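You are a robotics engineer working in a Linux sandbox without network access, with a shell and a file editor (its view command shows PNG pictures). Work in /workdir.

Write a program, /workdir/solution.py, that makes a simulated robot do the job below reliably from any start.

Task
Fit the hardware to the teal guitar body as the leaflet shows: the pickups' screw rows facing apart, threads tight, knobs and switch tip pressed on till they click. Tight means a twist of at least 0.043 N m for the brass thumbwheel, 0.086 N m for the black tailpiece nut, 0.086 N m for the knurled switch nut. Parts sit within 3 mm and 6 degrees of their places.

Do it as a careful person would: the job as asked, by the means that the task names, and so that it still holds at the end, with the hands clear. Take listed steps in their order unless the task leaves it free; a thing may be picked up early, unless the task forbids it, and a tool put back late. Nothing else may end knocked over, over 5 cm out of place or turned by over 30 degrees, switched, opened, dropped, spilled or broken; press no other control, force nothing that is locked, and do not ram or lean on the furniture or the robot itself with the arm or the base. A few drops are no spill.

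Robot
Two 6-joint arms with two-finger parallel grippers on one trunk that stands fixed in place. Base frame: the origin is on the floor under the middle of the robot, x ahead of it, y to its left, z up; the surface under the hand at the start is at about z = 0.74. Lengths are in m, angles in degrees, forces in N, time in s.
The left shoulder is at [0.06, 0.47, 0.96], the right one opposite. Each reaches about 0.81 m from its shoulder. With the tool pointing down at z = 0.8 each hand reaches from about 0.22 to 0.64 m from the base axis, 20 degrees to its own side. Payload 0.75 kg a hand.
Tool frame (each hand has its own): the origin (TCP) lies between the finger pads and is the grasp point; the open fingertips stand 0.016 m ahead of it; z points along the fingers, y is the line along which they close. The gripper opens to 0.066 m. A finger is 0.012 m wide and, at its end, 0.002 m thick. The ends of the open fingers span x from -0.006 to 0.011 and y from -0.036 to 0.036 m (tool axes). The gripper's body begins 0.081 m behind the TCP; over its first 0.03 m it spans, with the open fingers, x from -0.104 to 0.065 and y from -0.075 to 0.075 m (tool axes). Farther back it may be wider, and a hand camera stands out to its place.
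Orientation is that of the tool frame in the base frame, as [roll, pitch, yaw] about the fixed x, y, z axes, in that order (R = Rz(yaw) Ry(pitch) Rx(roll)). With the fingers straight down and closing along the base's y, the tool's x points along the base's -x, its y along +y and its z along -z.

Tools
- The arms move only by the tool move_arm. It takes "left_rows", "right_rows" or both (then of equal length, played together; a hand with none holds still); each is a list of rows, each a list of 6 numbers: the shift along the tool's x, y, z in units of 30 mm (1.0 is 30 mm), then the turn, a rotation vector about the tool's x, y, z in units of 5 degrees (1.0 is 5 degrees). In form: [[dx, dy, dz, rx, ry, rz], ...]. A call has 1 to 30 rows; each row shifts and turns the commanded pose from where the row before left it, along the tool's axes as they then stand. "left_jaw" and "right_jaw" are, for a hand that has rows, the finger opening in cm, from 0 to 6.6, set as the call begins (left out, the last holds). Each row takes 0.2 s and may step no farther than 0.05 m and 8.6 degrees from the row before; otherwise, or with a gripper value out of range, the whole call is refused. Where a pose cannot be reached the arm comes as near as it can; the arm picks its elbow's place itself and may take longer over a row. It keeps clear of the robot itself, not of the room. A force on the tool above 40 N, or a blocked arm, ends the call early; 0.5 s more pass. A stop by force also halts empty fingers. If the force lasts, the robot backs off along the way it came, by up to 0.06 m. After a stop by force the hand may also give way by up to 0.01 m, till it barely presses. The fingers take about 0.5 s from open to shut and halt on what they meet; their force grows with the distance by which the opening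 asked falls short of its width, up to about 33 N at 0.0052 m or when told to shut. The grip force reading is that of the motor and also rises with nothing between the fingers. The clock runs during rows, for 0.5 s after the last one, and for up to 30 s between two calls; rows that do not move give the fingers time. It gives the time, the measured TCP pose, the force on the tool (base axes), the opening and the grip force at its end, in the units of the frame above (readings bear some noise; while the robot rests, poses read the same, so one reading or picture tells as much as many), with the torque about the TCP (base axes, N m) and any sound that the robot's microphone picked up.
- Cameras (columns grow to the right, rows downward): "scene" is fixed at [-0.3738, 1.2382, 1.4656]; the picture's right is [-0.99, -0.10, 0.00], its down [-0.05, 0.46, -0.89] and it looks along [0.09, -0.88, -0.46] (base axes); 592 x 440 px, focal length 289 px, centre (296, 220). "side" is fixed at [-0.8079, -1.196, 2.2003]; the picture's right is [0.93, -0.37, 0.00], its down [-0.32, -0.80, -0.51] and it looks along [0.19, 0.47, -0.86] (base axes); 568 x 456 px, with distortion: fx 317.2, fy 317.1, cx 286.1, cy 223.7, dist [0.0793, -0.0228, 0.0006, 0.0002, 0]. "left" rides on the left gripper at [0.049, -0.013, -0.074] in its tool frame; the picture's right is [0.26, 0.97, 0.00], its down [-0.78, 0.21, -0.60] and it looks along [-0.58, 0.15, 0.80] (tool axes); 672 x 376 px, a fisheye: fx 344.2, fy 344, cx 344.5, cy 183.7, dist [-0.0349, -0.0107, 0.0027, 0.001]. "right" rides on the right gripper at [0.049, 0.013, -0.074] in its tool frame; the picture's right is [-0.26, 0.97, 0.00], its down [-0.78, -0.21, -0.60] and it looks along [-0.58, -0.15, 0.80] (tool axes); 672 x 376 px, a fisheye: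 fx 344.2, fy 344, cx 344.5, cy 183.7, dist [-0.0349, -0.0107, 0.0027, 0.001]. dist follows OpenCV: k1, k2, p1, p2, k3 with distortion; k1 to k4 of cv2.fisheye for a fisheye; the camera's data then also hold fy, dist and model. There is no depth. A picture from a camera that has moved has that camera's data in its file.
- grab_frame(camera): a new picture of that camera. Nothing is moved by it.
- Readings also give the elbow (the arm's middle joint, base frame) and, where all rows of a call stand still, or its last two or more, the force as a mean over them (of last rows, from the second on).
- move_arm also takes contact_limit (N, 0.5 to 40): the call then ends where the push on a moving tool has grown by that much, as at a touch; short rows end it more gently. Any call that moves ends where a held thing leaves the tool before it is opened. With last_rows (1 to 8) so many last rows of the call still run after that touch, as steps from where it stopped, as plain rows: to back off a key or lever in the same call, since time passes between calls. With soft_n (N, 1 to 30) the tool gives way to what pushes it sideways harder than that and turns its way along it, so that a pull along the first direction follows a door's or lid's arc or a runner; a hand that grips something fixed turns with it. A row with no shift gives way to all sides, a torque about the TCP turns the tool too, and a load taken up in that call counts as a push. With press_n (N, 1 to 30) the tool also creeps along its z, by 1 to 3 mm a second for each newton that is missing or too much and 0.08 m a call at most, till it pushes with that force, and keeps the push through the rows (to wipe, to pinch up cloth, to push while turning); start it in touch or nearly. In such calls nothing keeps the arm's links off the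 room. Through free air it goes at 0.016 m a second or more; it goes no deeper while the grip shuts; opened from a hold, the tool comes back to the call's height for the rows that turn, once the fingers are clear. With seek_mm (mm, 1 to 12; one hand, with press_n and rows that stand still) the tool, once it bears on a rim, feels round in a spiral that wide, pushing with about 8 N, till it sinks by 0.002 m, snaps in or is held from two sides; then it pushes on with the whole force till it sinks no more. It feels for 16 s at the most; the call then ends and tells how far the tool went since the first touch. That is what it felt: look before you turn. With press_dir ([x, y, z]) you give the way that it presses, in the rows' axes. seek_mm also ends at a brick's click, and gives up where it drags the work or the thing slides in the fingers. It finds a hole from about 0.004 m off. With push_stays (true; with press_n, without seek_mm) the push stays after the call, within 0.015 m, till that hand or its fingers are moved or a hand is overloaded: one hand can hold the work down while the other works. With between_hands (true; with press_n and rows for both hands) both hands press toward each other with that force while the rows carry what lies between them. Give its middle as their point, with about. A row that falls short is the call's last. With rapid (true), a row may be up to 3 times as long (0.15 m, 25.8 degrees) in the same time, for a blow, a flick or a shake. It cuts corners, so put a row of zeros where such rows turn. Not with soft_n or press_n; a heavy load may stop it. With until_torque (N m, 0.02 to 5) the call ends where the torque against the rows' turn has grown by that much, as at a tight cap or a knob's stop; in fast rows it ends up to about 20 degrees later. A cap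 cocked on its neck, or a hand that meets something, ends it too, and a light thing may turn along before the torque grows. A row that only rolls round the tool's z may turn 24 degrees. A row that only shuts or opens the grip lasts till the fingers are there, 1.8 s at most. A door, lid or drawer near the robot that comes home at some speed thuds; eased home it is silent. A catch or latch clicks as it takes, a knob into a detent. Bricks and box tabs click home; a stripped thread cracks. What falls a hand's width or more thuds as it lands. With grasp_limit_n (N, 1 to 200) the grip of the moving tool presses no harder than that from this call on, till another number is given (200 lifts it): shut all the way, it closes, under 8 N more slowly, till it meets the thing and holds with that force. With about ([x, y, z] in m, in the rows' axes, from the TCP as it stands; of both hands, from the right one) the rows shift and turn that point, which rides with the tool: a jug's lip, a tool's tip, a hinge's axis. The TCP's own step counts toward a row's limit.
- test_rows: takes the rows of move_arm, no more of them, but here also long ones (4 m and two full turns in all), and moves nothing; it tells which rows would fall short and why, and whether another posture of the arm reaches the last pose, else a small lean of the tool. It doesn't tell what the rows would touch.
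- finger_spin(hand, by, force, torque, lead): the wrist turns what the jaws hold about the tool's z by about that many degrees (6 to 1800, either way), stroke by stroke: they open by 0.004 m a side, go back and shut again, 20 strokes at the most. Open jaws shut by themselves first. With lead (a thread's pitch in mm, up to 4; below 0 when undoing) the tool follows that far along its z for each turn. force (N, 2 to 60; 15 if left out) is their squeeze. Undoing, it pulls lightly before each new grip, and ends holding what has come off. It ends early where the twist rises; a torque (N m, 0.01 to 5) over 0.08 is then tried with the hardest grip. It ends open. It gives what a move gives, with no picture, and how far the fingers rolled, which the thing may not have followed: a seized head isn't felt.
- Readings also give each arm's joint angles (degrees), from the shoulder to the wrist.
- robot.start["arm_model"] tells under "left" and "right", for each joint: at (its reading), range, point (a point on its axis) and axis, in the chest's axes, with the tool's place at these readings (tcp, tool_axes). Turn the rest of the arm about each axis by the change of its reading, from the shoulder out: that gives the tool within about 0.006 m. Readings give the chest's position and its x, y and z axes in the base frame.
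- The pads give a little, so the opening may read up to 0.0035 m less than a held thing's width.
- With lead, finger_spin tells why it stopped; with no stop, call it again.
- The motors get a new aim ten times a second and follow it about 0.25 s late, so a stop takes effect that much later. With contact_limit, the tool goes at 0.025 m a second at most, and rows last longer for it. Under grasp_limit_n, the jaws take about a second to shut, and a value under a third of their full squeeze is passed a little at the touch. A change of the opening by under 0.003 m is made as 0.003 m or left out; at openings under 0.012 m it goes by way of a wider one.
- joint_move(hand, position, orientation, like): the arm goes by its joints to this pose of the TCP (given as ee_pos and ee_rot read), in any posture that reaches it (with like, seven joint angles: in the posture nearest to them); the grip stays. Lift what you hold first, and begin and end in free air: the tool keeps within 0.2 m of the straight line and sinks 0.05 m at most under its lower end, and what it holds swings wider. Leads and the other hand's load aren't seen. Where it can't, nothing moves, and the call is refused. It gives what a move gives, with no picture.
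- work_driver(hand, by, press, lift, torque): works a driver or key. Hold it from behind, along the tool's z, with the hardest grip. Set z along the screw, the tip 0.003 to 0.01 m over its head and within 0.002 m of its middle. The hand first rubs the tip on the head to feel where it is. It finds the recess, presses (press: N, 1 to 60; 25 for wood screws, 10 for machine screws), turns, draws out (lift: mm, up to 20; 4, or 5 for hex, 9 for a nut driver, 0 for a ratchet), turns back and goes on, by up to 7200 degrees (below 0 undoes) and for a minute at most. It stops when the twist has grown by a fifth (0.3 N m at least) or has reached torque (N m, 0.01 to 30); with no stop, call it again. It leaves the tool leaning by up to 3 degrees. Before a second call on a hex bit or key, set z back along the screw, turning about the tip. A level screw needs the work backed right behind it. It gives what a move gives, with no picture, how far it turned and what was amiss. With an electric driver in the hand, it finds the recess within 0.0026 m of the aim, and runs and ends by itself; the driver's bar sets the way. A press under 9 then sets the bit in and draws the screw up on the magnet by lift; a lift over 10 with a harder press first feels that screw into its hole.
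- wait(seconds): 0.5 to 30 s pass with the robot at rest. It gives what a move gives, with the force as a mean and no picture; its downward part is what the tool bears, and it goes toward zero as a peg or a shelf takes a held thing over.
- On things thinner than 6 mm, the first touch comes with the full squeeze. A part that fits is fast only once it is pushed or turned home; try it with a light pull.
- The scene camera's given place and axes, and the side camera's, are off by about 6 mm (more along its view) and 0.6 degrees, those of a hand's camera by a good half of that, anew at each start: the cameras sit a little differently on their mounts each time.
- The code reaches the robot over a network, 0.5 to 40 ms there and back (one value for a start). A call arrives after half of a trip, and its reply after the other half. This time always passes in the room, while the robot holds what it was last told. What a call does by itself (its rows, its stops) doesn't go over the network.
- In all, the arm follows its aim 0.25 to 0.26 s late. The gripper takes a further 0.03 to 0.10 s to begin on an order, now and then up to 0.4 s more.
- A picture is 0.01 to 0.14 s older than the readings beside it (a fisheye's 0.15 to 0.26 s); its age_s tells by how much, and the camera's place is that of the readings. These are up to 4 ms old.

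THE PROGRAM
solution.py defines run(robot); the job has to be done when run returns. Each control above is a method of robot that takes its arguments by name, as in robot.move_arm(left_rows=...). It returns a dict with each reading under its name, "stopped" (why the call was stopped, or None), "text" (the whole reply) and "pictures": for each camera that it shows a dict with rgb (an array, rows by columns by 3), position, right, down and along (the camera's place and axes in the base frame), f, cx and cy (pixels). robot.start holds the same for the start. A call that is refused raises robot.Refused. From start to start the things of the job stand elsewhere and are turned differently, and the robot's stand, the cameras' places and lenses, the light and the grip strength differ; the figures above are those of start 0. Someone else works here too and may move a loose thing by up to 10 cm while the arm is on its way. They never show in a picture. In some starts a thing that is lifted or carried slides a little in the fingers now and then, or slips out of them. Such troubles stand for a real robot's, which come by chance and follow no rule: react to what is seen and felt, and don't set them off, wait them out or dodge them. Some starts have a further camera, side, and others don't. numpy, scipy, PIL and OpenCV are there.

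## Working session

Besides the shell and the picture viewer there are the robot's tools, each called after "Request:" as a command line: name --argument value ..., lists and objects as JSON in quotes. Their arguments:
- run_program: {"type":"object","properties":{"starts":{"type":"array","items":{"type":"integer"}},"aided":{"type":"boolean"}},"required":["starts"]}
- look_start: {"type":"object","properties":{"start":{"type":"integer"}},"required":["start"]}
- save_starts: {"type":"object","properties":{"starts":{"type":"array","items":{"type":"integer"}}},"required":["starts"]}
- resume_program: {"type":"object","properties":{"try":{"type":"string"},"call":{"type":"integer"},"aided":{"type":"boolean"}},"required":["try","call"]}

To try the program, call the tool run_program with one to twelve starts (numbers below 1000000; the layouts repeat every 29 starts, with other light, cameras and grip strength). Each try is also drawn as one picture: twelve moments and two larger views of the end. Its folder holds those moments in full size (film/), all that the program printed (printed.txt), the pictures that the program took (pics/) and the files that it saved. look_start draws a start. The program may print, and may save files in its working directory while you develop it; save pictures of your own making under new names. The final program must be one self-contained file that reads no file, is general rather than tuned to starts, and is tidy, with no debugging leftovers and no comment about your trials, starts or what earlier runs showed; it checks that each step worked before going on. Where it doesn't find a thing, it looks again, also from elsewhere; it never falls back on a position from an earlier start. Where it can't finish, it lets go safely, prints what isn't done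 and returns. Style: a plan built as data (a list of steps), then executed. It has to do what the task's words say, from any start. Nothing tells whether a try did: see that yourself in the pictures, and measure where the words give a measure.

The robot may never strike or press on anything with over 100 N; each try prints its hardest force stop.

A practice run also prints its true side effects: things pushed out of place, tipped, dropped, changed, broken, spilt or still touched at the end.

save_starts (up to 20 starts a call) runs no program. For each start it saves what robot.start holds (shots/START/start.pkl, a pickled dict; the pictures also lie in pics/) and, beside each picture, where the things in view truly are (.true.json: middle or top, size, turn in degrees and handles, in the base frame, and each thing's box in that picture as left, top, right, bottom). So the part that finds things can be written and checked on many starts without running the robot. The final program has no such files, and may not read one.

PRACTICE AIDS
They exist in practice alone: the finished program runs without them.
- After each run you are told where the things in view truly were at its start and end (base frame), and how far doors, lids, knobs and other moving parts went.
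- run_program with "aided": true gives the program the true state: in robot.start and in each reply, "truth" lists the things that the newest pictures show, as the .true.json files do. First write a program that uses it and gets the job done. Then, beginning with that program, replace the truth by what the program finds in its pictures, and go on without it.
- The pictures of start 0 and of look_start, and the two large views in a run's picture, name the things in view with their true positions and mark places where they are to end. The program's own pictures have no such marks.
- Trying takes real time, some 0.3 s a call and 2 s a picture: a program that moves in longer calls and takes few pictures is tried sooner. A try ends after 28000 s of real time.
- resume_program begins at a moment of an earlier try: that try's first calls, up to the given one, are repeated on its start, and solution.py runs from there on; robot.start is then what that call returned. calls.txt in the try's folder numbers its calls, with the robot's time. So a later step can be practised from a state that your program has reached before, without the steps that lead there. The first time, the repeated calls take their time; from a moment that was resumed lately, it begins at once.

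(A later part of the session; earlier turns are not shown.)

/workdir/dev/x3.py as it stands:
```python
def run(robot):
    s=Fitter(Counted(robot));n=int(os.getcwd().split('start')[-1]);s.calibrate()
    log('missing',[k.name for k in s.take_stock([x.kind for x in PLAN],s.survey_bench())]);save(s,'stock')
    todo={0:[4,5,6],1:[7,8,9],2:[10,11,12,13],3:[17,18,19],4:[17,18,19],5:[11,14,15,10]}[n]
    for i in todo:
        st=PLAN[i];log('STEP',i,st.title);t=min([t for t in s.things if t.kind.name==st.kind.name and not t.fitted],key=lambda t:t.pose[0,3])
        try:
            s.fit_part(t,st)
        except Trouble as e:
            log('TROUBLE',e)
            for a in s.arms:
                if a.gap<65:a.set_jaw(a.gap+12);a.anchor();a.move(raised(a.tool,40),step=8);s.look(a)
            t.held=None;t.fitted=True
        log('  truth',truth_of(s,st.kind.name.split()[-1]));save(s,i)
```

View /workdir/pics/a.png

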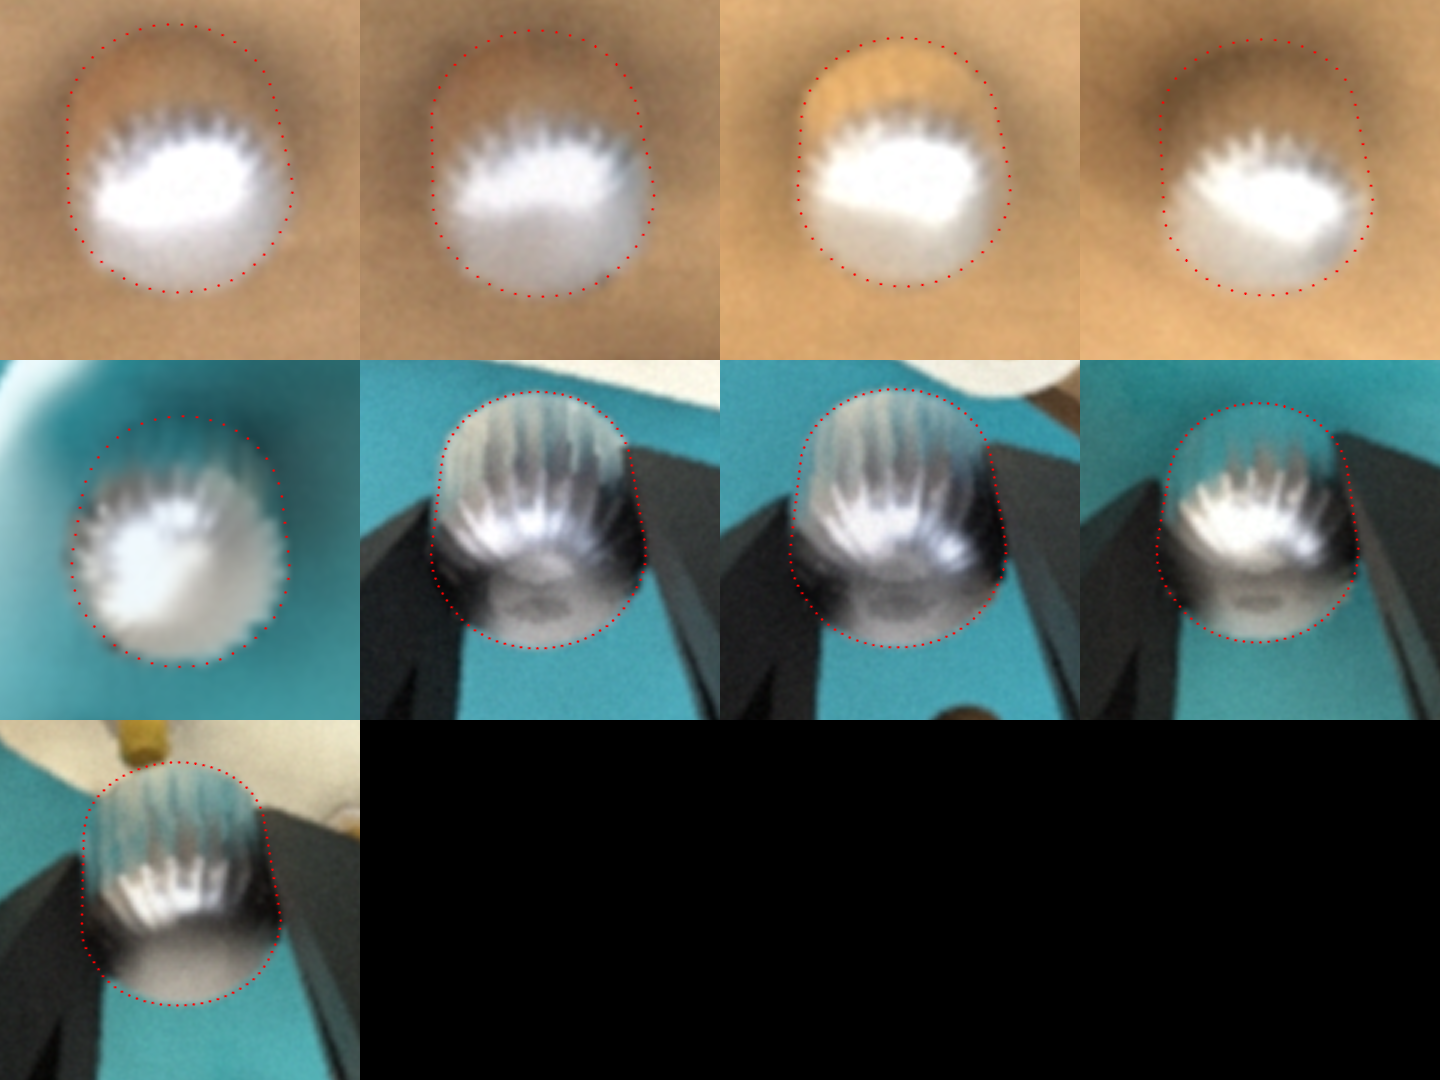

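```bash
cd /workdir; wc -l dev/src/*.py dev/hooks.py dev/x3.py; cat dev/src/a_geom.py dev/src/b_arm.py
```

```text
   86 dev/src/a_geom.py
  250 dev/src/b_arm.py
  212 dev/src/c_vision.py
  125 dev/src/d_body.py
  102 dev/src/e_parts.py
   78 dev/src/f_search.py
  160 dev/src/g_plan.py
  160 dev/src/h_shop.py
  208 dev/src/i_hands.py
   35 dev/src/k_plan.py
   39 dev/hooks.py
   14 dev/x3.py
 1469 total
"""Fits the hardware to the teal guitar body in the order of the leaflet.

Lengths are in millimetres, angles in degrees, poses are 4x4 matrices.
"""
import itertools
from dataclasses import dataclass, field

import cv2
import numpy as np
from scipy import ndimage
from scipy.optimize import least_squares
from scipy.spatial.transform import Rotation

TABLE = 740.0
UP = np.array([0.0, 0.0, 1.0])


class Trouble(Exception):
    """A step did not work out."""


# ---------------------------------------------------------------- poses

def pose(point=(0, 0, 0), axes=np.eye(3)):
    result = np.eye(4)
    result[:3, :3], result[:3, 3] = axes, point
    return result


def shift(x=0.0, y=0.0, z=0.0):
    return pose((x, y, z))


def turn(x=0.0, y=0.0, z=0.0):
    return pose(axes=cv2.Rodrigues(np.radians(np.array([x, y, z], float)))[0])


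def nudge(six):
    return shift(*six[:3]) @ turn(*six[3:])


def inverse(a):
    return pose(-a[:3, :3].T @ a[:3, 3], a[:3, :3].T)


def offset(a, b):
    """Shift and rotation vector that lead from a to b, in the axes of a."""
    step = inverse(a) @ b
    return np.r_[step[:3, 3], Rotation.from_matrix(step[:3, :3]).as_rotvec(degrees=True)]


def apply(a, points):
    return np.asarray(points, float) @ a[:3, :3].T + a[:3, 3]


def unit(v):
    return v / (np.linalg.norm(v, axis=-1, keepdims=True) + 1e-12)


def bearing(v):
    return np.degrees(np.arctan2(v[1], v[0]))


def wrap(angle, period=360.0):
    return (angle + period / 2) % period - period / 2


def apart(a, b):
    """Horizontal distance between two poses."""
    return np.hypot(*(a[:2, 3] - b[:2, 3]))


def tilt(a):
    return np.degrees(np.arccos(np.clip(a[2, 2], -1, 1)))


def raised(a, height):
    return shift(z=height) @ a


def tool_pose(point, heading, lean=0.0, toward=None):
    """Fingers down, camera looking along heading, the tips swung by lean toward a bearing."""
    toward = heading if toward is None else toward
    return shift(*point) @ turn(z=toward) @ turn(y=-lean) @ turn(z=heading - toward) @ turn(y=180)


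# ---------------------------------------------------------------- arms

JOINT_RANGE = np.array([[-100, 100], [-95, 68], [15, 172], [-100, 100], [18, 120], [-165, 165]])
UPPER_ARM, FOREARM, HAND = np.array([59.55, 0.0, 300.0]), 300.0, 199.8
GIVE = np.array([0.32, 0.53, 0.32, 0.6, 0.82, 0.74])    # degrees per N m
REACH = 596.0
FINGERTIP = 16.0
OPEN = 66.0
CRUISE = 836.0


class Arm:
    """One arm: its kinematics, its calibration and its soft, sticky joints."""

    def __init__(self, robot, name):
        self.robot, self.name = robot, name
        self.side = -1 if name == "left" else 1
        self.shoulder = np.array([60.0, -470.0 * self.side, 960.0])
        self.zero = np.zeros(6)
        self.base = np.zeros(3)
        self.tint = np.ones(3)
        along = unit(np.array([-0.578, -0.154 * self.side, 0.801]))
        right = unit(np.array([-0.2588 * self.side, 0.9659, 0.0]))
        down = unit(np.cross(along, right))
        self.mount = pose((49, 13 * self.side, -74), np.c_[np.cross(down, along), down, along])
        self.clicks = 0
        self.read(robot.start)
        self.sense = np.zeros(6)
        self.aim = self.felt_aim()

    def links(self, q):
        upper = shift(*self.shoulder) @ turn(z=self.side * q[0]) @ turn(y=q[1])
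        fore = upper @ shift(*UPPER_ARM) @ turn(y=q[2])
        wrist = fore @ shift(z=FOREARM) @ turn(z=self.side * q[3])
        return upper, fore, wrist, wrist @ turn(y=q[4]) @ turn(z=self.side * q[5]) @ shift(z=HAND)

    def forward(self, q):
        return self.links(q)[3]

    def backward(self, tool):
        """Joint angles for a pose or an array of poses, and the distance from shoulder to wrist that it needs."""
        wrist = tool[..., :3, 3] - HAND * tool[..., :3, 2] - self.shoulder
        span, upper = np.linalg.norm(wrist, axis=-1), np.linalg.norm(UPPER_ARM)
        bend = np.arccos(np.clip((span ** 2 - upper ** 2 - FOREARM ** 2) / (2 * upper * FOREARM), -1, 0.9995))
        swing = np.arctan2(wrist[..., 1], wrist[..., 0])
        rise = np.arccos(wrist[..., 2] / span) - np.arctan2(FOREARM * np.sin(bend), upper + FOREARM * np.cos(bend))
        kink = np.arctan2(UPPER_ARM[0], UPPER_ARM[2])
        across = np.stack([-np.sin(swing), np.cos(swing), 0 * swing], -1)
        ahead = np.stack([np.cos(swing) * np.sin(rise + bend), np.sin(swing) * np.sin(rise + bend), np.cos(rise + bend)], -1)
        rest = np.stack([np.cross(across, ahead), across, ahead], -2) @ tool[..., :3, :3]
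        angles = [self.side * swing, rise - kink, bend + kink, self.side * np.arctan2(rest[..., 1, 2], rest[..., 0, 2]),
                  np.arccos(np.clip(rest[..., 2, 2], -1, 1)), self.side * np.arctan2(rest[..., 2, 1], -rest[..., 2, 0])]
        return np.degrees(np.stack(angles, -1)), span

    def solve(self, tool):
        """Motor angles that truly put the tool at a pose."""
        q, span = self.backward(shift(*-self.base) @ tool)
        return q - self.zero, span

    def effort(self, tools):
        """How awkward each of an array of poses is; infinite where the arm cannot work."""
        q, span = self.solve(tools)
        span = np.maximum(span, self.solve(raised(tools, 25))[1])
        lean = np.degrees(np.arccos(np.clip(-tools[..., 2, 2], -1, 1)))
        cost = (lean / 20) ** 2 + (np.maximum(span - 565, 0) / 20) ** 2 + 0.6 * (q[..., 5] / 160) ** 2
        able = (span < REACH) & (lean < 52) & (q > JOINT_RANGE[:, 0]).all(-1) & (q < JOINT_RANGE[:, 1]).all(-1)
        return np.where(able, cost, np.inf)

    def correct(self, joints, reading):
        return shift(*self.base) @ self.forward(joints + self.zero) @ inverse(self.forward(joints)) @ reading

    def read(self, reply):
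        self.reply = reply
        axes = Rotation.from_euler("xyz", reply[self.name + "_ee_rot"], degrees=True).as_matrix()
        self.reading = pose(np.array(reply[self.name + "_ee_pos"]) * 1000, axes)
        self.joints = np.delete(np.array(reply[self.name + "_joint angles"], float), 2)
        finer = self.backward(self.reading)[0]
        if abs(finer - self.joints).max() < 0.25:
            self.joints = (finer + self.joints) / 2
        self.gap = reply[self.name + "_finger_gap"] * 1000
        self.clicks += "click" in reply.get("text", "")
        return reply

    @property
    def tool(self):
        return self.correct(self.joints, self.reading)

    def slopes(self, q):
        """Shift and turn of the tool, in the base's axes, for a degree of each joint."""
        upper, fore, wrist, tool = self.links(q)
        axes = np.array([self.side * UP, upper[:3, 1], fore[:3, 1], self.side * wrist[:3, 2], wrist[:3, 1], self.side * tool[:3, 2]])
        pivots = np.array([link[:3, 3] for link in (upper, upper, fore, wrist, wrist, wrist)])
        return np.c_[np.radians(np.cross(axes, tool[:3, 3] - pivots)), axes].T

    def weight(self, q):
        """The torque that the arm's weight puts on each joint."""
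        upper, fore, wrist, tool = self.links(q)
        masses = [(0.8, apply(upper, UPPER_ARM * 0.65)), (0.75, apply(fore, [0, 0, 165])), (1.1, apply(tool, [0, 0, -110]))]
        load = np.zeros(6)
        for joint, link, axis in ((1, upper, upper[:3, 1]), (2, fore, fore[:3, 1]), (3, wrist, self.side * wrist[:3, 2]),
                                  (4, wrist, wrist[:3, 1])):
            lever = sum(mass * (centre - link[:3, 3]) for mass, centre in masses[min(joint - 1, 2):])
            load[joint] = 0.00981 * (axis[1] * lever[0] - axis[0] * lever[1])
        return load

    def slack(self, q):
        """How far each joint sags under the arm's weight, and how far it sticks."""
        load = self.weight(q)
        return load * [0, 0.16, 0.085, 0.4, 0.2, 0], [0.19, 0.36, 0.47, 0.17, 0.22, 0.2] + abs(load) * [0, 0.088, 0, 0, 0, 0]

    def torques(self):
        """What each motor gives beyond holding the arm up."""
        force = np.array(self.reply.get(self.name + "_mean force", self.reply[self.name + "_contact_force"]))
        moment = self.reply[self.name + "_moment"] - np.cross(HAND / 1000 * self.reading[:3, 2], force)
        torques = -np.r_[np.degrees(force) / 1000, moment] @ self.slopes(self.joints)
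        return torques + self.weight(self.joints) * [0, 0.076, 0.041, 0, 0, 0]

    def felt_aim(self):
        return self.joints - self.slack(self.joints)[0] + self.torques() * GIVE

    def play(self, rows, **options):
        return self.read(self.robot.move_arm(**{self.name + "_rows": rows}, **options))["stopped"]

    def send(self, aims, jaw=None, free=True, **options):
        """Plays a list of joint aims; returns the reason if the robot stopped early."""
        rows, start = [], self.joints
        for aim in aims:
            step = offset(self.forward(self.aim), self.forward(aim))
            swing = abs(aim - self.aim)
            count = int(max(np.linalg.norm(step[:3]) / 46, np.linalg.norm(step[3:]) / 8.2, swing.max() / 12)
                        if swing[:5].any() else swing[5] / 23) + 1
            poses = [self.forward(q) for q in np.linspace(self.aim, aim, count + 1)]
            rows += [(offset(a, b) / [30, 30, 30, 5, 5, 5]).round(7).tolist() for a, b in zip(poses, poses[1:])]
            self.sense = np.where(abs(aim - self.aim) > 0.01, np.sign(aim - self.aim), self.sense)
            self.aim = aim
        if jaw is not None:
            options[self.name + "_jaw"] = float(np.clip(jaw, 0, OPEN)) / 10
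        for first in range(0, len(rows), 30):
            stopped = self.play(rows[first:first + 30], **options)
            if stopped:
                self.anchor()
                return stopped
        sag, stick = self.slack(self.joints)
        lead, moved = self.aim + sag - self.joints, self.joints - start
        if free:
            slid = (moved * self.sense > 0.25) & (lead * self.sense > 0)
            lead = np.clip(np.where(slid, (lead + self.sense * stick) / 2, lead), -stick, stick)
        self.aim = self.joints - sag + lead + [0.12, 0.15, 0.5, 0.3, 0.35, 0.1] * (self.torques() * GIVE - lead)
        return None

    def anchor(self):
        """Rests a moment and finds the motors' aims anew from their torques."""
        self.play([[0] * 6] * 3)
        self.aim = self.felt_aim()

    def bear(self, force, rows=6):
        """Pushes straight down with a force, without letting the hand tip; 0 lets up again."""
        sag, stick = self.slack(self.joints)
        torques = -force * np.degrees(self.slopes(self.joints)[2]) / 1000
        goal = self.joints - sag + torques * GIVE + np.clip(torques, -1, 1) * stick
        return self.send(list(np.linspace(self.aim, goal, rows + 1)[1:]), free=False)

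    def follow(self, path, jaw=None, rest=0, **options):
        """Leads the joints along a list of motor angles, making up for sag and stiction."""
        last, aims = self.joints, [self.aim]
        for q in path:
            sag, stick = self.slack(q)
            held = np.clip(aims[-1], q - sag - stick, q - sag + stick)
            aim = np.where(abs(q - last) > 0.03, q - sag + np.sign(q - last) * stick, held)
            aim[2] = max(aim[2], 13.0)
            aims.append(aim)
            last = q
        return self.send(aims[1:] + aims[-1:] * rest, jaw, **options)

    def shifted(self, way):
        return self.backward(shift(*way) @ self.forward(self.aim))[0]

    def steer(self, way, rows=2, **options):
        """A fine move. The command is only shifted, never turned, since the robot takes turns in coarse steps."""
        slopes, (sag, stick) = self.slopes(self.joints), self.slack(self.joints)
        lead, shares = self.aim + sag - self.joints, np.linalg.inv(slopes)[:, :3]

        def misfit(command):
            beyond = np.outer([1, -1], lead + shares @ command) - stick
            outcome = slopes @ ([0.06, -0.06] @ np.logaddexp(0, beyond / 0.06))
            return np.r_[(outcome - np.r_[way, 0, 0, 0]) * [1, 1, 0.45, 0.4, 0.4, 0.4], 0.02 * (command - way)]

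        outward = np.r_[unit((self.reading[:3, 3] - self.shoulder)[:2]), 0]
        starts = [way + across * outward + down * UP for across in (-2, 2) for down in (0, 8 * np.sign(way[2]))]
        command = min((least_squares(misfit, start, max_nfev=12) for start in starts), key=lambda result: result.cost).x
        return self.send([self.shifted(command * (row + 1) / rows) for row in range(rows)], **options)

    def line(self, start, goal, step):
        """Motor angles along a straight line of the tool's point."""
        first, last = self.solve(start)[0], self.solve(goal)[0]
        way = goal[:3, 3] - start[:3, 3]
        count = int(max(np.linalg.norm(way) / step, abs(last - first)[3:].sum() / 7.5)) + 1
        return [self.solve(pose(start[:3, 3] + way * share, self.forward(first + (last - first) * share + self.zero)[:3, :3]))[0]
                for share in np.linspace(0, 1, count + 1)[1:]]

    def move(self, *goals, step=20.0, **options):
        poses = [self.tool, *goals]
        return self.follow([q for a, b in zip(poses, poses[1:]) for q in self.line(a, b, step)], **options)

    def miss(self, goal):
        return goal[:3, 3] - self.tool[:3, 3]

    def settle(self, goal, across=0.4, height=1.5, tries=4):
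        """Steers until the tool's point is at a pose within the given margins, unless something is in the way."""
        for _ in range(tries):
            way = self.miss(goal)
            if np.hypot(*way[:2]) < across and abs(way[2]) < height:
                break
            self.steer(way, rows=max(2, int(np.linalg.norm(way) / 3)))
            log('      steer', -self.miss(goal).round(2))  # dev
            if self.miss(goal)[2] < min(-3, 0.5 * way[2]):
                break

    def within_reach(self, tool):
        """The same point, with the tool leaning more if the wrist could not get there."""
        toward = bearing(tool[:3, 3] - self.shoulder)
        swing = turn(z=toward) @ turn(y=-1) @ turn(z=-toward)
        for _ in range(50):
            if self.solve(tool)[1] < REACH:
                break
            tool = pose(tool[:3, 3], (swing @ tool)[:3, :3])
        return tool

    def travel(self, goal, hang=FINGERTIP, **options):
        """Up, across and down to a pose; hang is how far the fingers or their load reach below the tool's point."""
        here, level = self.tool, CRUISE + hang
        via = [self.within_reach(raised(a, level - a[2, 3])) for a in (here, goal) if a[2, 3] < level - 3]
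        path = [q for a, b in zip([here] + via, via + [goal]) for q in self.line(a, b, 14 if apart(a, b) < 5 else 32)]
        stopped = self.follow(path, **options)
        if stopped:
            raise Trouble(f"the {self.name} arm was stopped on its way: {stopped}")

    def park(self):
        spot = tool_pose((300, -430 * self.side, 930), 0)
        if apart(self.tool, spot) > 15:
            self.travel(spot)

    def set_jaw(self, gap, rows=2, **options):
        self.send([self.aim] * rows, gap, **options)

    def roll(self, angle, wait=0, **options):
        """Turns the last joint alone, after some rows at rest that give the fingers time."""
        return self.send([self.aim] * wait + [np.r_[self.aim[:5], angle]], **options)
```

```bash
cd /workdir; cat dev/src/c_vision.py dev/src/d_body.py
```

```text
# ---------------------------------------------------------------- pictures

def finger_edges(gap):
    """The three straight edges of each fingertip that stand against the background."""
    lines = []
    for side in (-1, 1):
        mirror = np.array([1, side, 1])
        for start, way, first, last in (((8.3, 0.05, 16.0), (-1, -0.01, -0.04), 1.5, 8.5),
                                        ((-1.35, -0.05, 15.6), (-0.37, 0.10, -1), 2, 30),
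                                        ((8.3, 1.94, 16.0), (0.21, 0.43, -1), 1.5, 22)):
            points = (start + np.outer(np.linspace(first, last, 14), way) + [0, gap / 2, 0]) * mirror
            sense = side * (1 if way[0] > 0 else -1)
            lines.append(np.c_[points, np.tile(way * mirror * sense, (14, 1))])
    return np.vstack(lines)


def finger_screens(gap):
    """Convex solids that hide what the fingers hide from their camera."""
    tip = [(8.3, 0, 16), (8.3, 2, 16), (-1.4, 0, 16), (-23, 6, -47), (-33, 73, -46), (9, 6, -26), (17, 25, -31)]
    root = [(13, 6, -24), (5, 30, -22), (15, 6, -34), (27, 29, -46), (-7, 12, -60), (22, 26, -68), (-26, 6, -48),
            (-18, 34, -50), (-20, 10, -76), (-24, 50, -84)]
    return [(np.array(solid) + [0, gap / 2, 0]) * [1, side, 1] for solid in (tip, root) for side in (-1, 1)]


def outline_of(corners, eye, spacing):
    """Points and directions along the silhouette of a convex solid seen from eye."""
    ahead = unit(corners.mean(0) - eye)
    across = unit(np.cross(ahead, np.eye(3)[abs(ahead).argmin()]))
    rays = corners - eye
    flat = rays @ np.c_[across, np.cross(ahead, across)] / np.maximum(rays @ ahead, 1e-3)[:, None]
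    order = cv2.convexHull((flat * 1000).astype(np.float32), returnPoints=False)[:, 0]
    order = np.r_[order, order[0]]
    lengths = np.r_[0, np.cumsum(np.linalg.norm(np.diff(flat[order], axis=0), axis=1) + 1e-9)]
    count = int(np.clip(lengths[-1] / spacing, 12, 400))
    along = (np.arange(count) + 0.5) / count * lengths[-1]
    piece = np.searchsorted(lengths, along) - 1
    first, way = corners[order[piece]], np.diff(corners[order], axis=0)[piece]
    share = (along - lengths[piece]) / np.diff(lengths)[piece]
    return np.c_[first + way * share[:, None], unit(way)]


class Picture:
    """A frame of a hand camera, with the pose of the hand that took it."""

    def __init__(self, arm, frame):
        self.arm, self.joints, self.reading, self.gap = arm, arm.joints, arm.reading, arm.gap
        self.focal = np.array([frame["f"], frame["fy"]])
        self.centre = np.array([frame["cx"], frame["cy"]])
        self.distortion = np.r_[frame["dist"][::-1], 1.0]
        self.rgb = cv2.GaussianBlur(np.asarray(frame["rgb"], np.float32), (0, 0), 0.6)
        self.layers = {}
        self.place()

    def place(self):
        """Takes over the arm's present calibration."""
        self.tool = self.arm.correct(self.joints, self.reading)
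        self.camera = self.tool @ self.arm.mount
        rows, columns = np.indices(self.rgb.shape[:2])
        self.hidden = (np.hypot(columns - self.centre[0], rows - self.centre[1]) > 345).astype(np.uint8)
        for solid in finger_screens(self.gap):
            self.cover(self.hidden, apply(self.tool, solid), 2)

    def project(self, points):
        local = (points - self.camera[:3, 3]) @ self.camera[:3, :3]
        radius = np.hypot(local[..., 0], local[..., 1]) + 1e-9
        angle = np.minimum(np.arctan2(radius, local[..., 2]), 1.5)
        scale = angle * np.polyval(self.distortion, angle ** 2) / radius
        return self.centre + self.focal * local[..., :2] * scale[..., None]

    def cover(self, mask, corners, margin):
        """Paints the silhouette of a convex solid into a mask."""
        polygon = self.project(outline_of(corners, self.camera[:3, 3], 0.012)[:, :3])
        polygon = [np.round(polygon * 8).astype(np.int32)]
        cv2.fillPoly(mask, polygon, 1, shift=3)
        if margin:
            cv2.polylines(mask, polygon, True, 1, 2 * margin, shift=3)

    def screened(self, solids, margin=2):
        """The mask of hidden pixels, with some convex solids added."""
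        mask = self.hidden.copy()
        for corners in solids:
            if (unit(corners - self.camera[:3, 3]) @ self.camera[:3, 2]).max() > 0.5:
                self.cover(mask, corners, margin)
        return mask

    def layer(self, name):
        if name not in self.layers:
            self.layers[name] = LOOKS[name](self.rgb * self.arm.tint).astype(np.float32)
            if name == "gold":
                glare = ramp(self.rgb[..., :2].min(2), 225, 245) * ramp(self.rgb[..., 2] / (self.rgb[..., 1] + 1), 0.92, 0.82)
                self.layers[name] = np.maximum(self.layers[name], glare)
        return self.layers[name]


def sample(image, pixels, outside=0.0):
    pixels = np.asarray(pixels, np.float32)
    return cv2.remap(image, pixels[..., 0], pixels[..., 1], cv2.INTER_LINEAR, borderValue=outside)


def ramp(value, low, high):
    return np.clip((value - low) / (high - low), 0, 1)


def neutral(rgb):
    return ramp((rgb.min(2) + 4) / (rgb.max(2) + 4), 0.6, 0.8)


# How much each pixel looks like a material; colours are scaled so that the table reads as WOOD.
WOOD = np.array([190.0, 149.0, 105.0])
LOOKS = {
    "finger": lambda rgb: -np.log(rgb.max(2) + 20) / 1.2,
    "bare": lambda rgb: (rgb @ [1, -0.5, -0.5]) / 70,
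    "pale": lambda rgb: neutral(rgb) * ramp(rgb.max(2), 50, 95),
    "black": lambda rgb: np.maximum(ramp(rgb.max(2), 80, 45), neutral(rgb) * ramp(rgb.max(2), 160, 110)),
    "gold": lambda rgb: ramp((rgb[..., 2] + 4) / (rgb[..., 1] + 4), 0.68, 0.52) * ramp(rgb[..., 0], 45, 85),
    "bright": lambda rgb: np.log(rgb.min(2) + 20) / 0.7,
    "mixed": lambda rgb: np.max([LOOKS[name](rgb) for name in ("pale", "black", "gold")], axis=0),
}


def find_edges(picture, look, edges, span, hidden):
    """Looks across model edges (world points and directions) for the step from the material to its surroundings.

    Returns which were in view, how clear each step is, its distance in pixels and the pixels per millimetre of each point.
    """
    points = edges[:, :3]
    pixels = picture.project(points)
    slope = (picture.project(points[:, None] + 0.05 * np.eye(3)) - pixels[:, None]) / 0.05
    way = unit(np.einsum("ni,nij->nj", edges[:, 3:], slope))
    normal = np.c_[way[:, 1], -way[:, 0]]
    steps = np.arange(-span - 3, span + 3.01, 0.5)
    grid = pixels[:, None] + steps[:, None] * normal[:, None]
    covered = sample(hidden, grid, 1) > 0
    if look == "any":
        fall = np.linalg.norm(ndimage.gaussian_filter1d(np.log(sample(picture.rgb, grid) + 20), 2.0, axis=1, order=1), axis=2) * 9
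    else:
        fall = -ndimage.gaussian_filter1d(sample(picture.layer(look), grid), 2.0, axis=1, order=1) * 6.5
    fall[ndimage.maximum_filter1d(covered, 7, axis=1)] = 0
    score = np.minimum(fall, 0.7 + 0.1 * fall) * np.exp(-0.5 * (steps / (span + 1)) ** 2)
    best, each = score[:, 6:-6].argmax(1) + 6, np.arange(len(points))
    clarity = fall[each, best]
    change = ndimage.gaussian_filter1d(sample(picture.rgb, grid), 1.2, axis=1, order=1)
    change = np.einsum("nkc,nc->nk", change, change[each, best])
    for _ in range(3):
        best = best + np.argmax([change[each, best + k] for k in (-1, 0, 1)], axis=0) - 1
    before, peak, after = (change[each, best + k] for k in (-1, 0, 1))
    distance = steps[best] + np.clip(0.25 * (before - after) / np.minimum(before - 2 * peak + after, -1e-9), -0.5, 0.5)
    visible = ~covered[:, len(steps) // 2 - 3:len(steps) // 2 + 4].any(1)
    return visible, clarity, distance, np.einsum("nij,nj->ni", slope, normal)


@dataclass
class Fit:
    pose: np.ndarray
    seen: int
    matched: int
    weight: np.ndarray

    @property
    def quality(self):
        return self.matched / max(self.seen, 12)


def fit(views, guess, doubt, spans=(8, 5, 3, 2, 2), axes=None):
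    """Moves a model until its edges lie on those in the pictures; the edges may all stand out a little, as under glare.

    views lists (picture, mask of hidden pixels, function that gives the edges); doubt is the prior spread along and about axes.
    """
    anchor = guess if axes is None else pose(guess[:3, 3], axes[:3, :3])
    prior, moved, result = np.diag(1 / np.square([*doubt, 0.3])), np.zeros(7), Fit(guess, 0, 0, np.zeros((6, 6)))
    for span in spans:
        frame, rows, gaps, seen = anchor @ nudge(moved[:6]), [np.zeros((0, 7))], [np.zeros(0)], 0
        for picture, hidden, edges_of in views:
            for look, edges in edges_of(result.pose, picture):
                if len(edges):
                    visible, clarity, distance, pull = find_edges(picture, look, edges, span, hidden)
                    good = visible & (clarity > 0.2)
                    pull, lever = pull[good] @ frame[:3, :3], apply(inverse(frame), edges[good, :3])
                    rows.append(np.c_[pull, np.radians(np.cross(lever, pull)), np.ones(len(pull))])
                    gaps.append(distance[good])
                    seen += visible.sum()
        rows, gaps, step = np.vstack(rows), np.concatenate(gaps), np.zeros(7)
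        for scale in np.geomspace(span / 1.5, max(span / 8, 0.4), 6):
            trust = 1 / (1 + ((rows @ step - gaps) / scale) ** 2) / max(scale, 0.7) ** 2
            weight = rows.T @ (rows * trust[:, None])
            step = np.linalg.solve(weight + prior + np.diag([0] * 6 + [50 * (span > 3)]), rows.T @ (trust * gaps) - prior @ moved)
        moved[:6] = offset(anchor, frame @ nudge(step[:6]))
        matched = int((abs(rows @ step - gaps) < 1.0).sum())
        result = Fit(anchor @ nudge(moved[:6]) @ inverse(anchor) @ guess, int(seen), matched, weight[:6, :6])
    return result


def carried(where, edges):
    return np.c_[apply(where, edges[:, :3]), edges[:, 3:] @ where[:3, :3].T]


def measure_mount(arm, pictures):
    """Finds how the camera sits on the hand from where the fingers appear."""
    for picture in pictures:
        picture.place()
    found = []
    for picture in pictures:
        clear = np.zeros_like(picture.hidden)
        edges = finger_edges(picture.gap)
        found.append(fit([(picture, clear, lambda where, _: [("finger", carried(where, edges))])], picture.tool,
                         (3, 3, 3, 0.3, 0.3, 0.3), (26, 22, 14, 8, 5, 3, 2)))
    good = [offset(picture.tool, f.pose) for picture, f in zip(pictures, found) if f.quality > 0.6]
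    if good:
        arm.mount = inverse(nudge(np.median(good, axis=0))) @ arm.mount
    return len(good)


# ---------------------------------------------------------------- the guitar body
# Its frame lies in the top face, x toward the neck, y toward the switch.

TOP = TABLE + 47
BODY_OUTLINE = np.array([
    (-204, 0), (-203, -30), (-198, -62), (-188, -98), (-172, -127), (-150, -147), (-120, -160), (-88, -163), (-55, -157),
    (-25, -143), (0, -130), (25, -118), (52, -113), (80, -118), (110, -126), (135, -127), (160, -122), (178, -110),
    (186, -95), (184, -84), (173, -73), (159, -63), (154, -52), (158, -41), (170, -35), (190, -34), (202, -29), (205, 0),
    (204, 29), (188, 35), (175, 44), (171, 54), (178, 67), (193, 78), (205, 87), (209, 100), (202, 117), (185, 128),
    (160, 131), (135, 128), (110, 121), (82, 111), (55, 106), (28, 111), (0, 125), (-28, 140), (-58, 153), (-88, 158),
    (-118, 154), (-145, 143), (-168, 123), (-185, 97), (-196, 65), (-202, 35)], float)


def rounded(length, width, radius, pieces=6):
    """Corners of a rectangle with rounded corners, counter-clockwise."""
    corners = []
    for quarter, signs in enumerate(((1, 1), (-1, 1), (-1, -1), (1, -1))):
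        angles = np.radians(np.linspace(0, 90, pieces + 1) + 90 * quarter)
        corners.append((np.array([length, width]) / 2 - radius) * signs + radius * np.c_[np.cos(angles), np.sin(angles)])
    return np.vstack(corners)


def disc(diameter):
    angles = np.radians(np.arange(0, 360, 10))
    return diameter / 2 * np.c_[np.cos(angles), np.sin(angles)]


def prism(polygon, low, high):
    return np.vstack([np.c_[polygon, np.full(len(polygon), z)] for z in (low, high)])


def lathe(*profile):
    return np.vstack([np.c_[disc(diameter), np.full(36, z)] for diameter, z in profile])


def rim(polygon, z=0.0, spacing=2.5, hole=False):
    """Edge points and directions around a flat polygon whose material lies inside, or outside for a hole."""
    loop = np.vstack([polygon, polygon[:1]])[::1 if hole else -1]
    lengths = np.r_[0, np.cumsum(np.linalg.norm(np.diff(loop, axis=0), axis=1) + 1e-9)]
    along = np.linspace(0, lengths[-1], max(10, int(lengths[-1] / spacing)), endpoint=False)
    behind, ahead = (np.c_[np.interp(along + d, lengths, loop[:, 0], period=lengths[-1]),
                           np.interp(along + d, lengths, loop[:, 1], period=lengths[-1]), np.full(len(along), z)] for d in (-0.2, 0.2))
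    return np.c_[(behind + ahead) / 2, unit(ahead - behind)]


CAVITIES = (shift(-5, 0), shift(88, 0))
POSTS = (shift(-58, 37), shift(-58, -37))
STUDS = (shift(-108, 41), shift(-108, -41))
JACK_HOLE = shift(-168.1, -30)
SLOT = shift(-83.1, -106.05) @ turn(z=8)
SWITCH = shift(150, 94)
STANDOFFS = (shift(54.5, -77.8), shift(130.1, -93.9), shift(112, -62.7))
POCKET = rim(rounded(100, 55.9, 5.6) + [175.05, 0], spacing=4)
NARROW_OPENINGS = [carried(JACK_HOLE, rim(disc(17.5))), carried(SLOT, rim(rounded(139.8, 25.5, 12.75), spacing=4))]
LANDMARKS = NARROW_OPENINGS + [
    *(carried(at, rim(rounded(39.3, 71.3, 2.8), spacing=4)) for at in CAVITIES),
    *(carried(at, rim(disc(12.2), 1.0)) for at in POSTS),
    *(carried(at, rim(disc(14.1), 1.1)) for at in STUDS),
    POCKET[POCKET[:, 0] < 190],
]


def plan_view(picture, image, frame, half, pitch, outside=0.0):
    """The picture laid flat on the xy plane of a frame."""
    x, y = np.meshgrid(*(np.arange(-h, h + 0.1, pitch) for h in half))
    points = apply(frame, np.stack([x, y, 0 * x], -1))
    return sample(image, picture.project(points), outside), np.linalg.norm(points - picture.camera[:3, 3], axis=-1)


def match_body(picture, guess, slide, turns, heights=(0,)):
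    """Rough pose of the body: slides a drawing of its top face over the teal in the picture."""
    pitch, half = 3.0, np.array([225, 180])
    drawing = np.zeros((2 * half[::-1] / pitch + 1).astype(int), np.float32)
    for polygon, value in [(BODY_OUTLINE, 1)] + [(mark[:, :2], 0) for mark in LANDMARKS]:
        cv2.fillPoly(drawing, [np.round((polygon + half) / pitch * 8).astype(np.int32)], value, shift=3)
    drawing = cv2.GaussianBlur(drawing, (0, 0), 0.8) - cv2.GaussianBlur(drawing, (0, 0), 5)
    teal = -np.clip(picture.layer("bare") * 3 + 0.5, -1, 1) * (1 - picture.hidden)
    best = (-np.inf, guess)
    for angle, height in itertools.product(turns, heights):
        frame = guess @ turn(z=angle) @ shift(z=height)
        flat, distance = plan_view(picture, teal, frame, half + slide, pitch)
        flat *= np.minimum(200 / distance, 1.5) ** 2
        _, score, _, cell = cv2.minMaxLoc(cv2.matchTemplate(flat, drawing, cv2.TM_CCORR))
        if score > best[0]:
            best = (score, frame @ shift(*(np.array(cell) * pitch - slide)))
    return best[1]


def body_edges(where, picture):
    edges = carried(where, np.vstack(LANDMARKS))
    return [("bare", edges[np.linalg.norm(edges[:, :3] - picture.camera[:3, 3], axis=1) < 320])]


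def calibrate(sightings, body):
    """Joint offsets of the arms and the body's pose, from where each picture shows the body."""
    arms = list(dict.fromkeys(picture.arm for picture, _, _ in sightings))
    doubt = np.tile([0.8, 0.3, 0.3, 2.5, 2.5, 2.5, 1.5, 1.5, 1.5], len(arms))

    def misfit(x):
        for arm, values in zip(arms, x[3:].reshape(-1, 9)):
            arm.zero, arm.base = values[:6].copy(), values[6:].copy()
        where = shift(x[0], x[1], TOP) @ turn(z=x[2])
        errors = [root @ offset(picture.arm.correct(picture.joints, picture.reading) @ picture.arm.mount @ seen, where)
                  for picture, seen, root in sightings]
        return np.r_[np.concatenate(errors), x[3:] / doubt]

    start = np.r_[body[:2, 3], bearing(body[:2, 0]), np.concatenate([np.r_[arm.zero, arm.base] for arm in arms])]
    x = least_squares(misfit, start, loss="soft_l1", f_scale=2.0, max_nfev=15).x
    errors = misfit(x)[:6 * len(sightings)].reshape(-1, 6)
    return shift(x[0], x[1], TOP) @ turn(z=x[2]), np.sqrt((errors ** 2).mean(1))


def sight_body(picture, guess):
    """The body's pose in the camera's frame, with the weights that go with it; None if it is not clear."""
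    found = fit([(picture, picture.hidden, body_edges)], guess, (12, 12, 12, 4, 4, 4), (14, 10, 6, 4, 3, 2))
    if found.matched < 50 or found.quality < 0.6:
        return None
    relative = inverse(picture.camera) @ found.pose
    hand = inverse(found.pose) @ picture.tool
    jitter = np.eye(6)
    jitter[:3, 3:] = np.radians(np.cross(hand[:3, 3], np.eye(3))).T
    spread = np.linalg.inv(found.weight + 1e-3 * np.eye(6)) + jitter @ np.diag([0.15] * 3 + [0.06] * 3) ** 2 @ jitter.T
    return picture, relative, np.linalg.inv(np.linalg.cholesky(spread))
```

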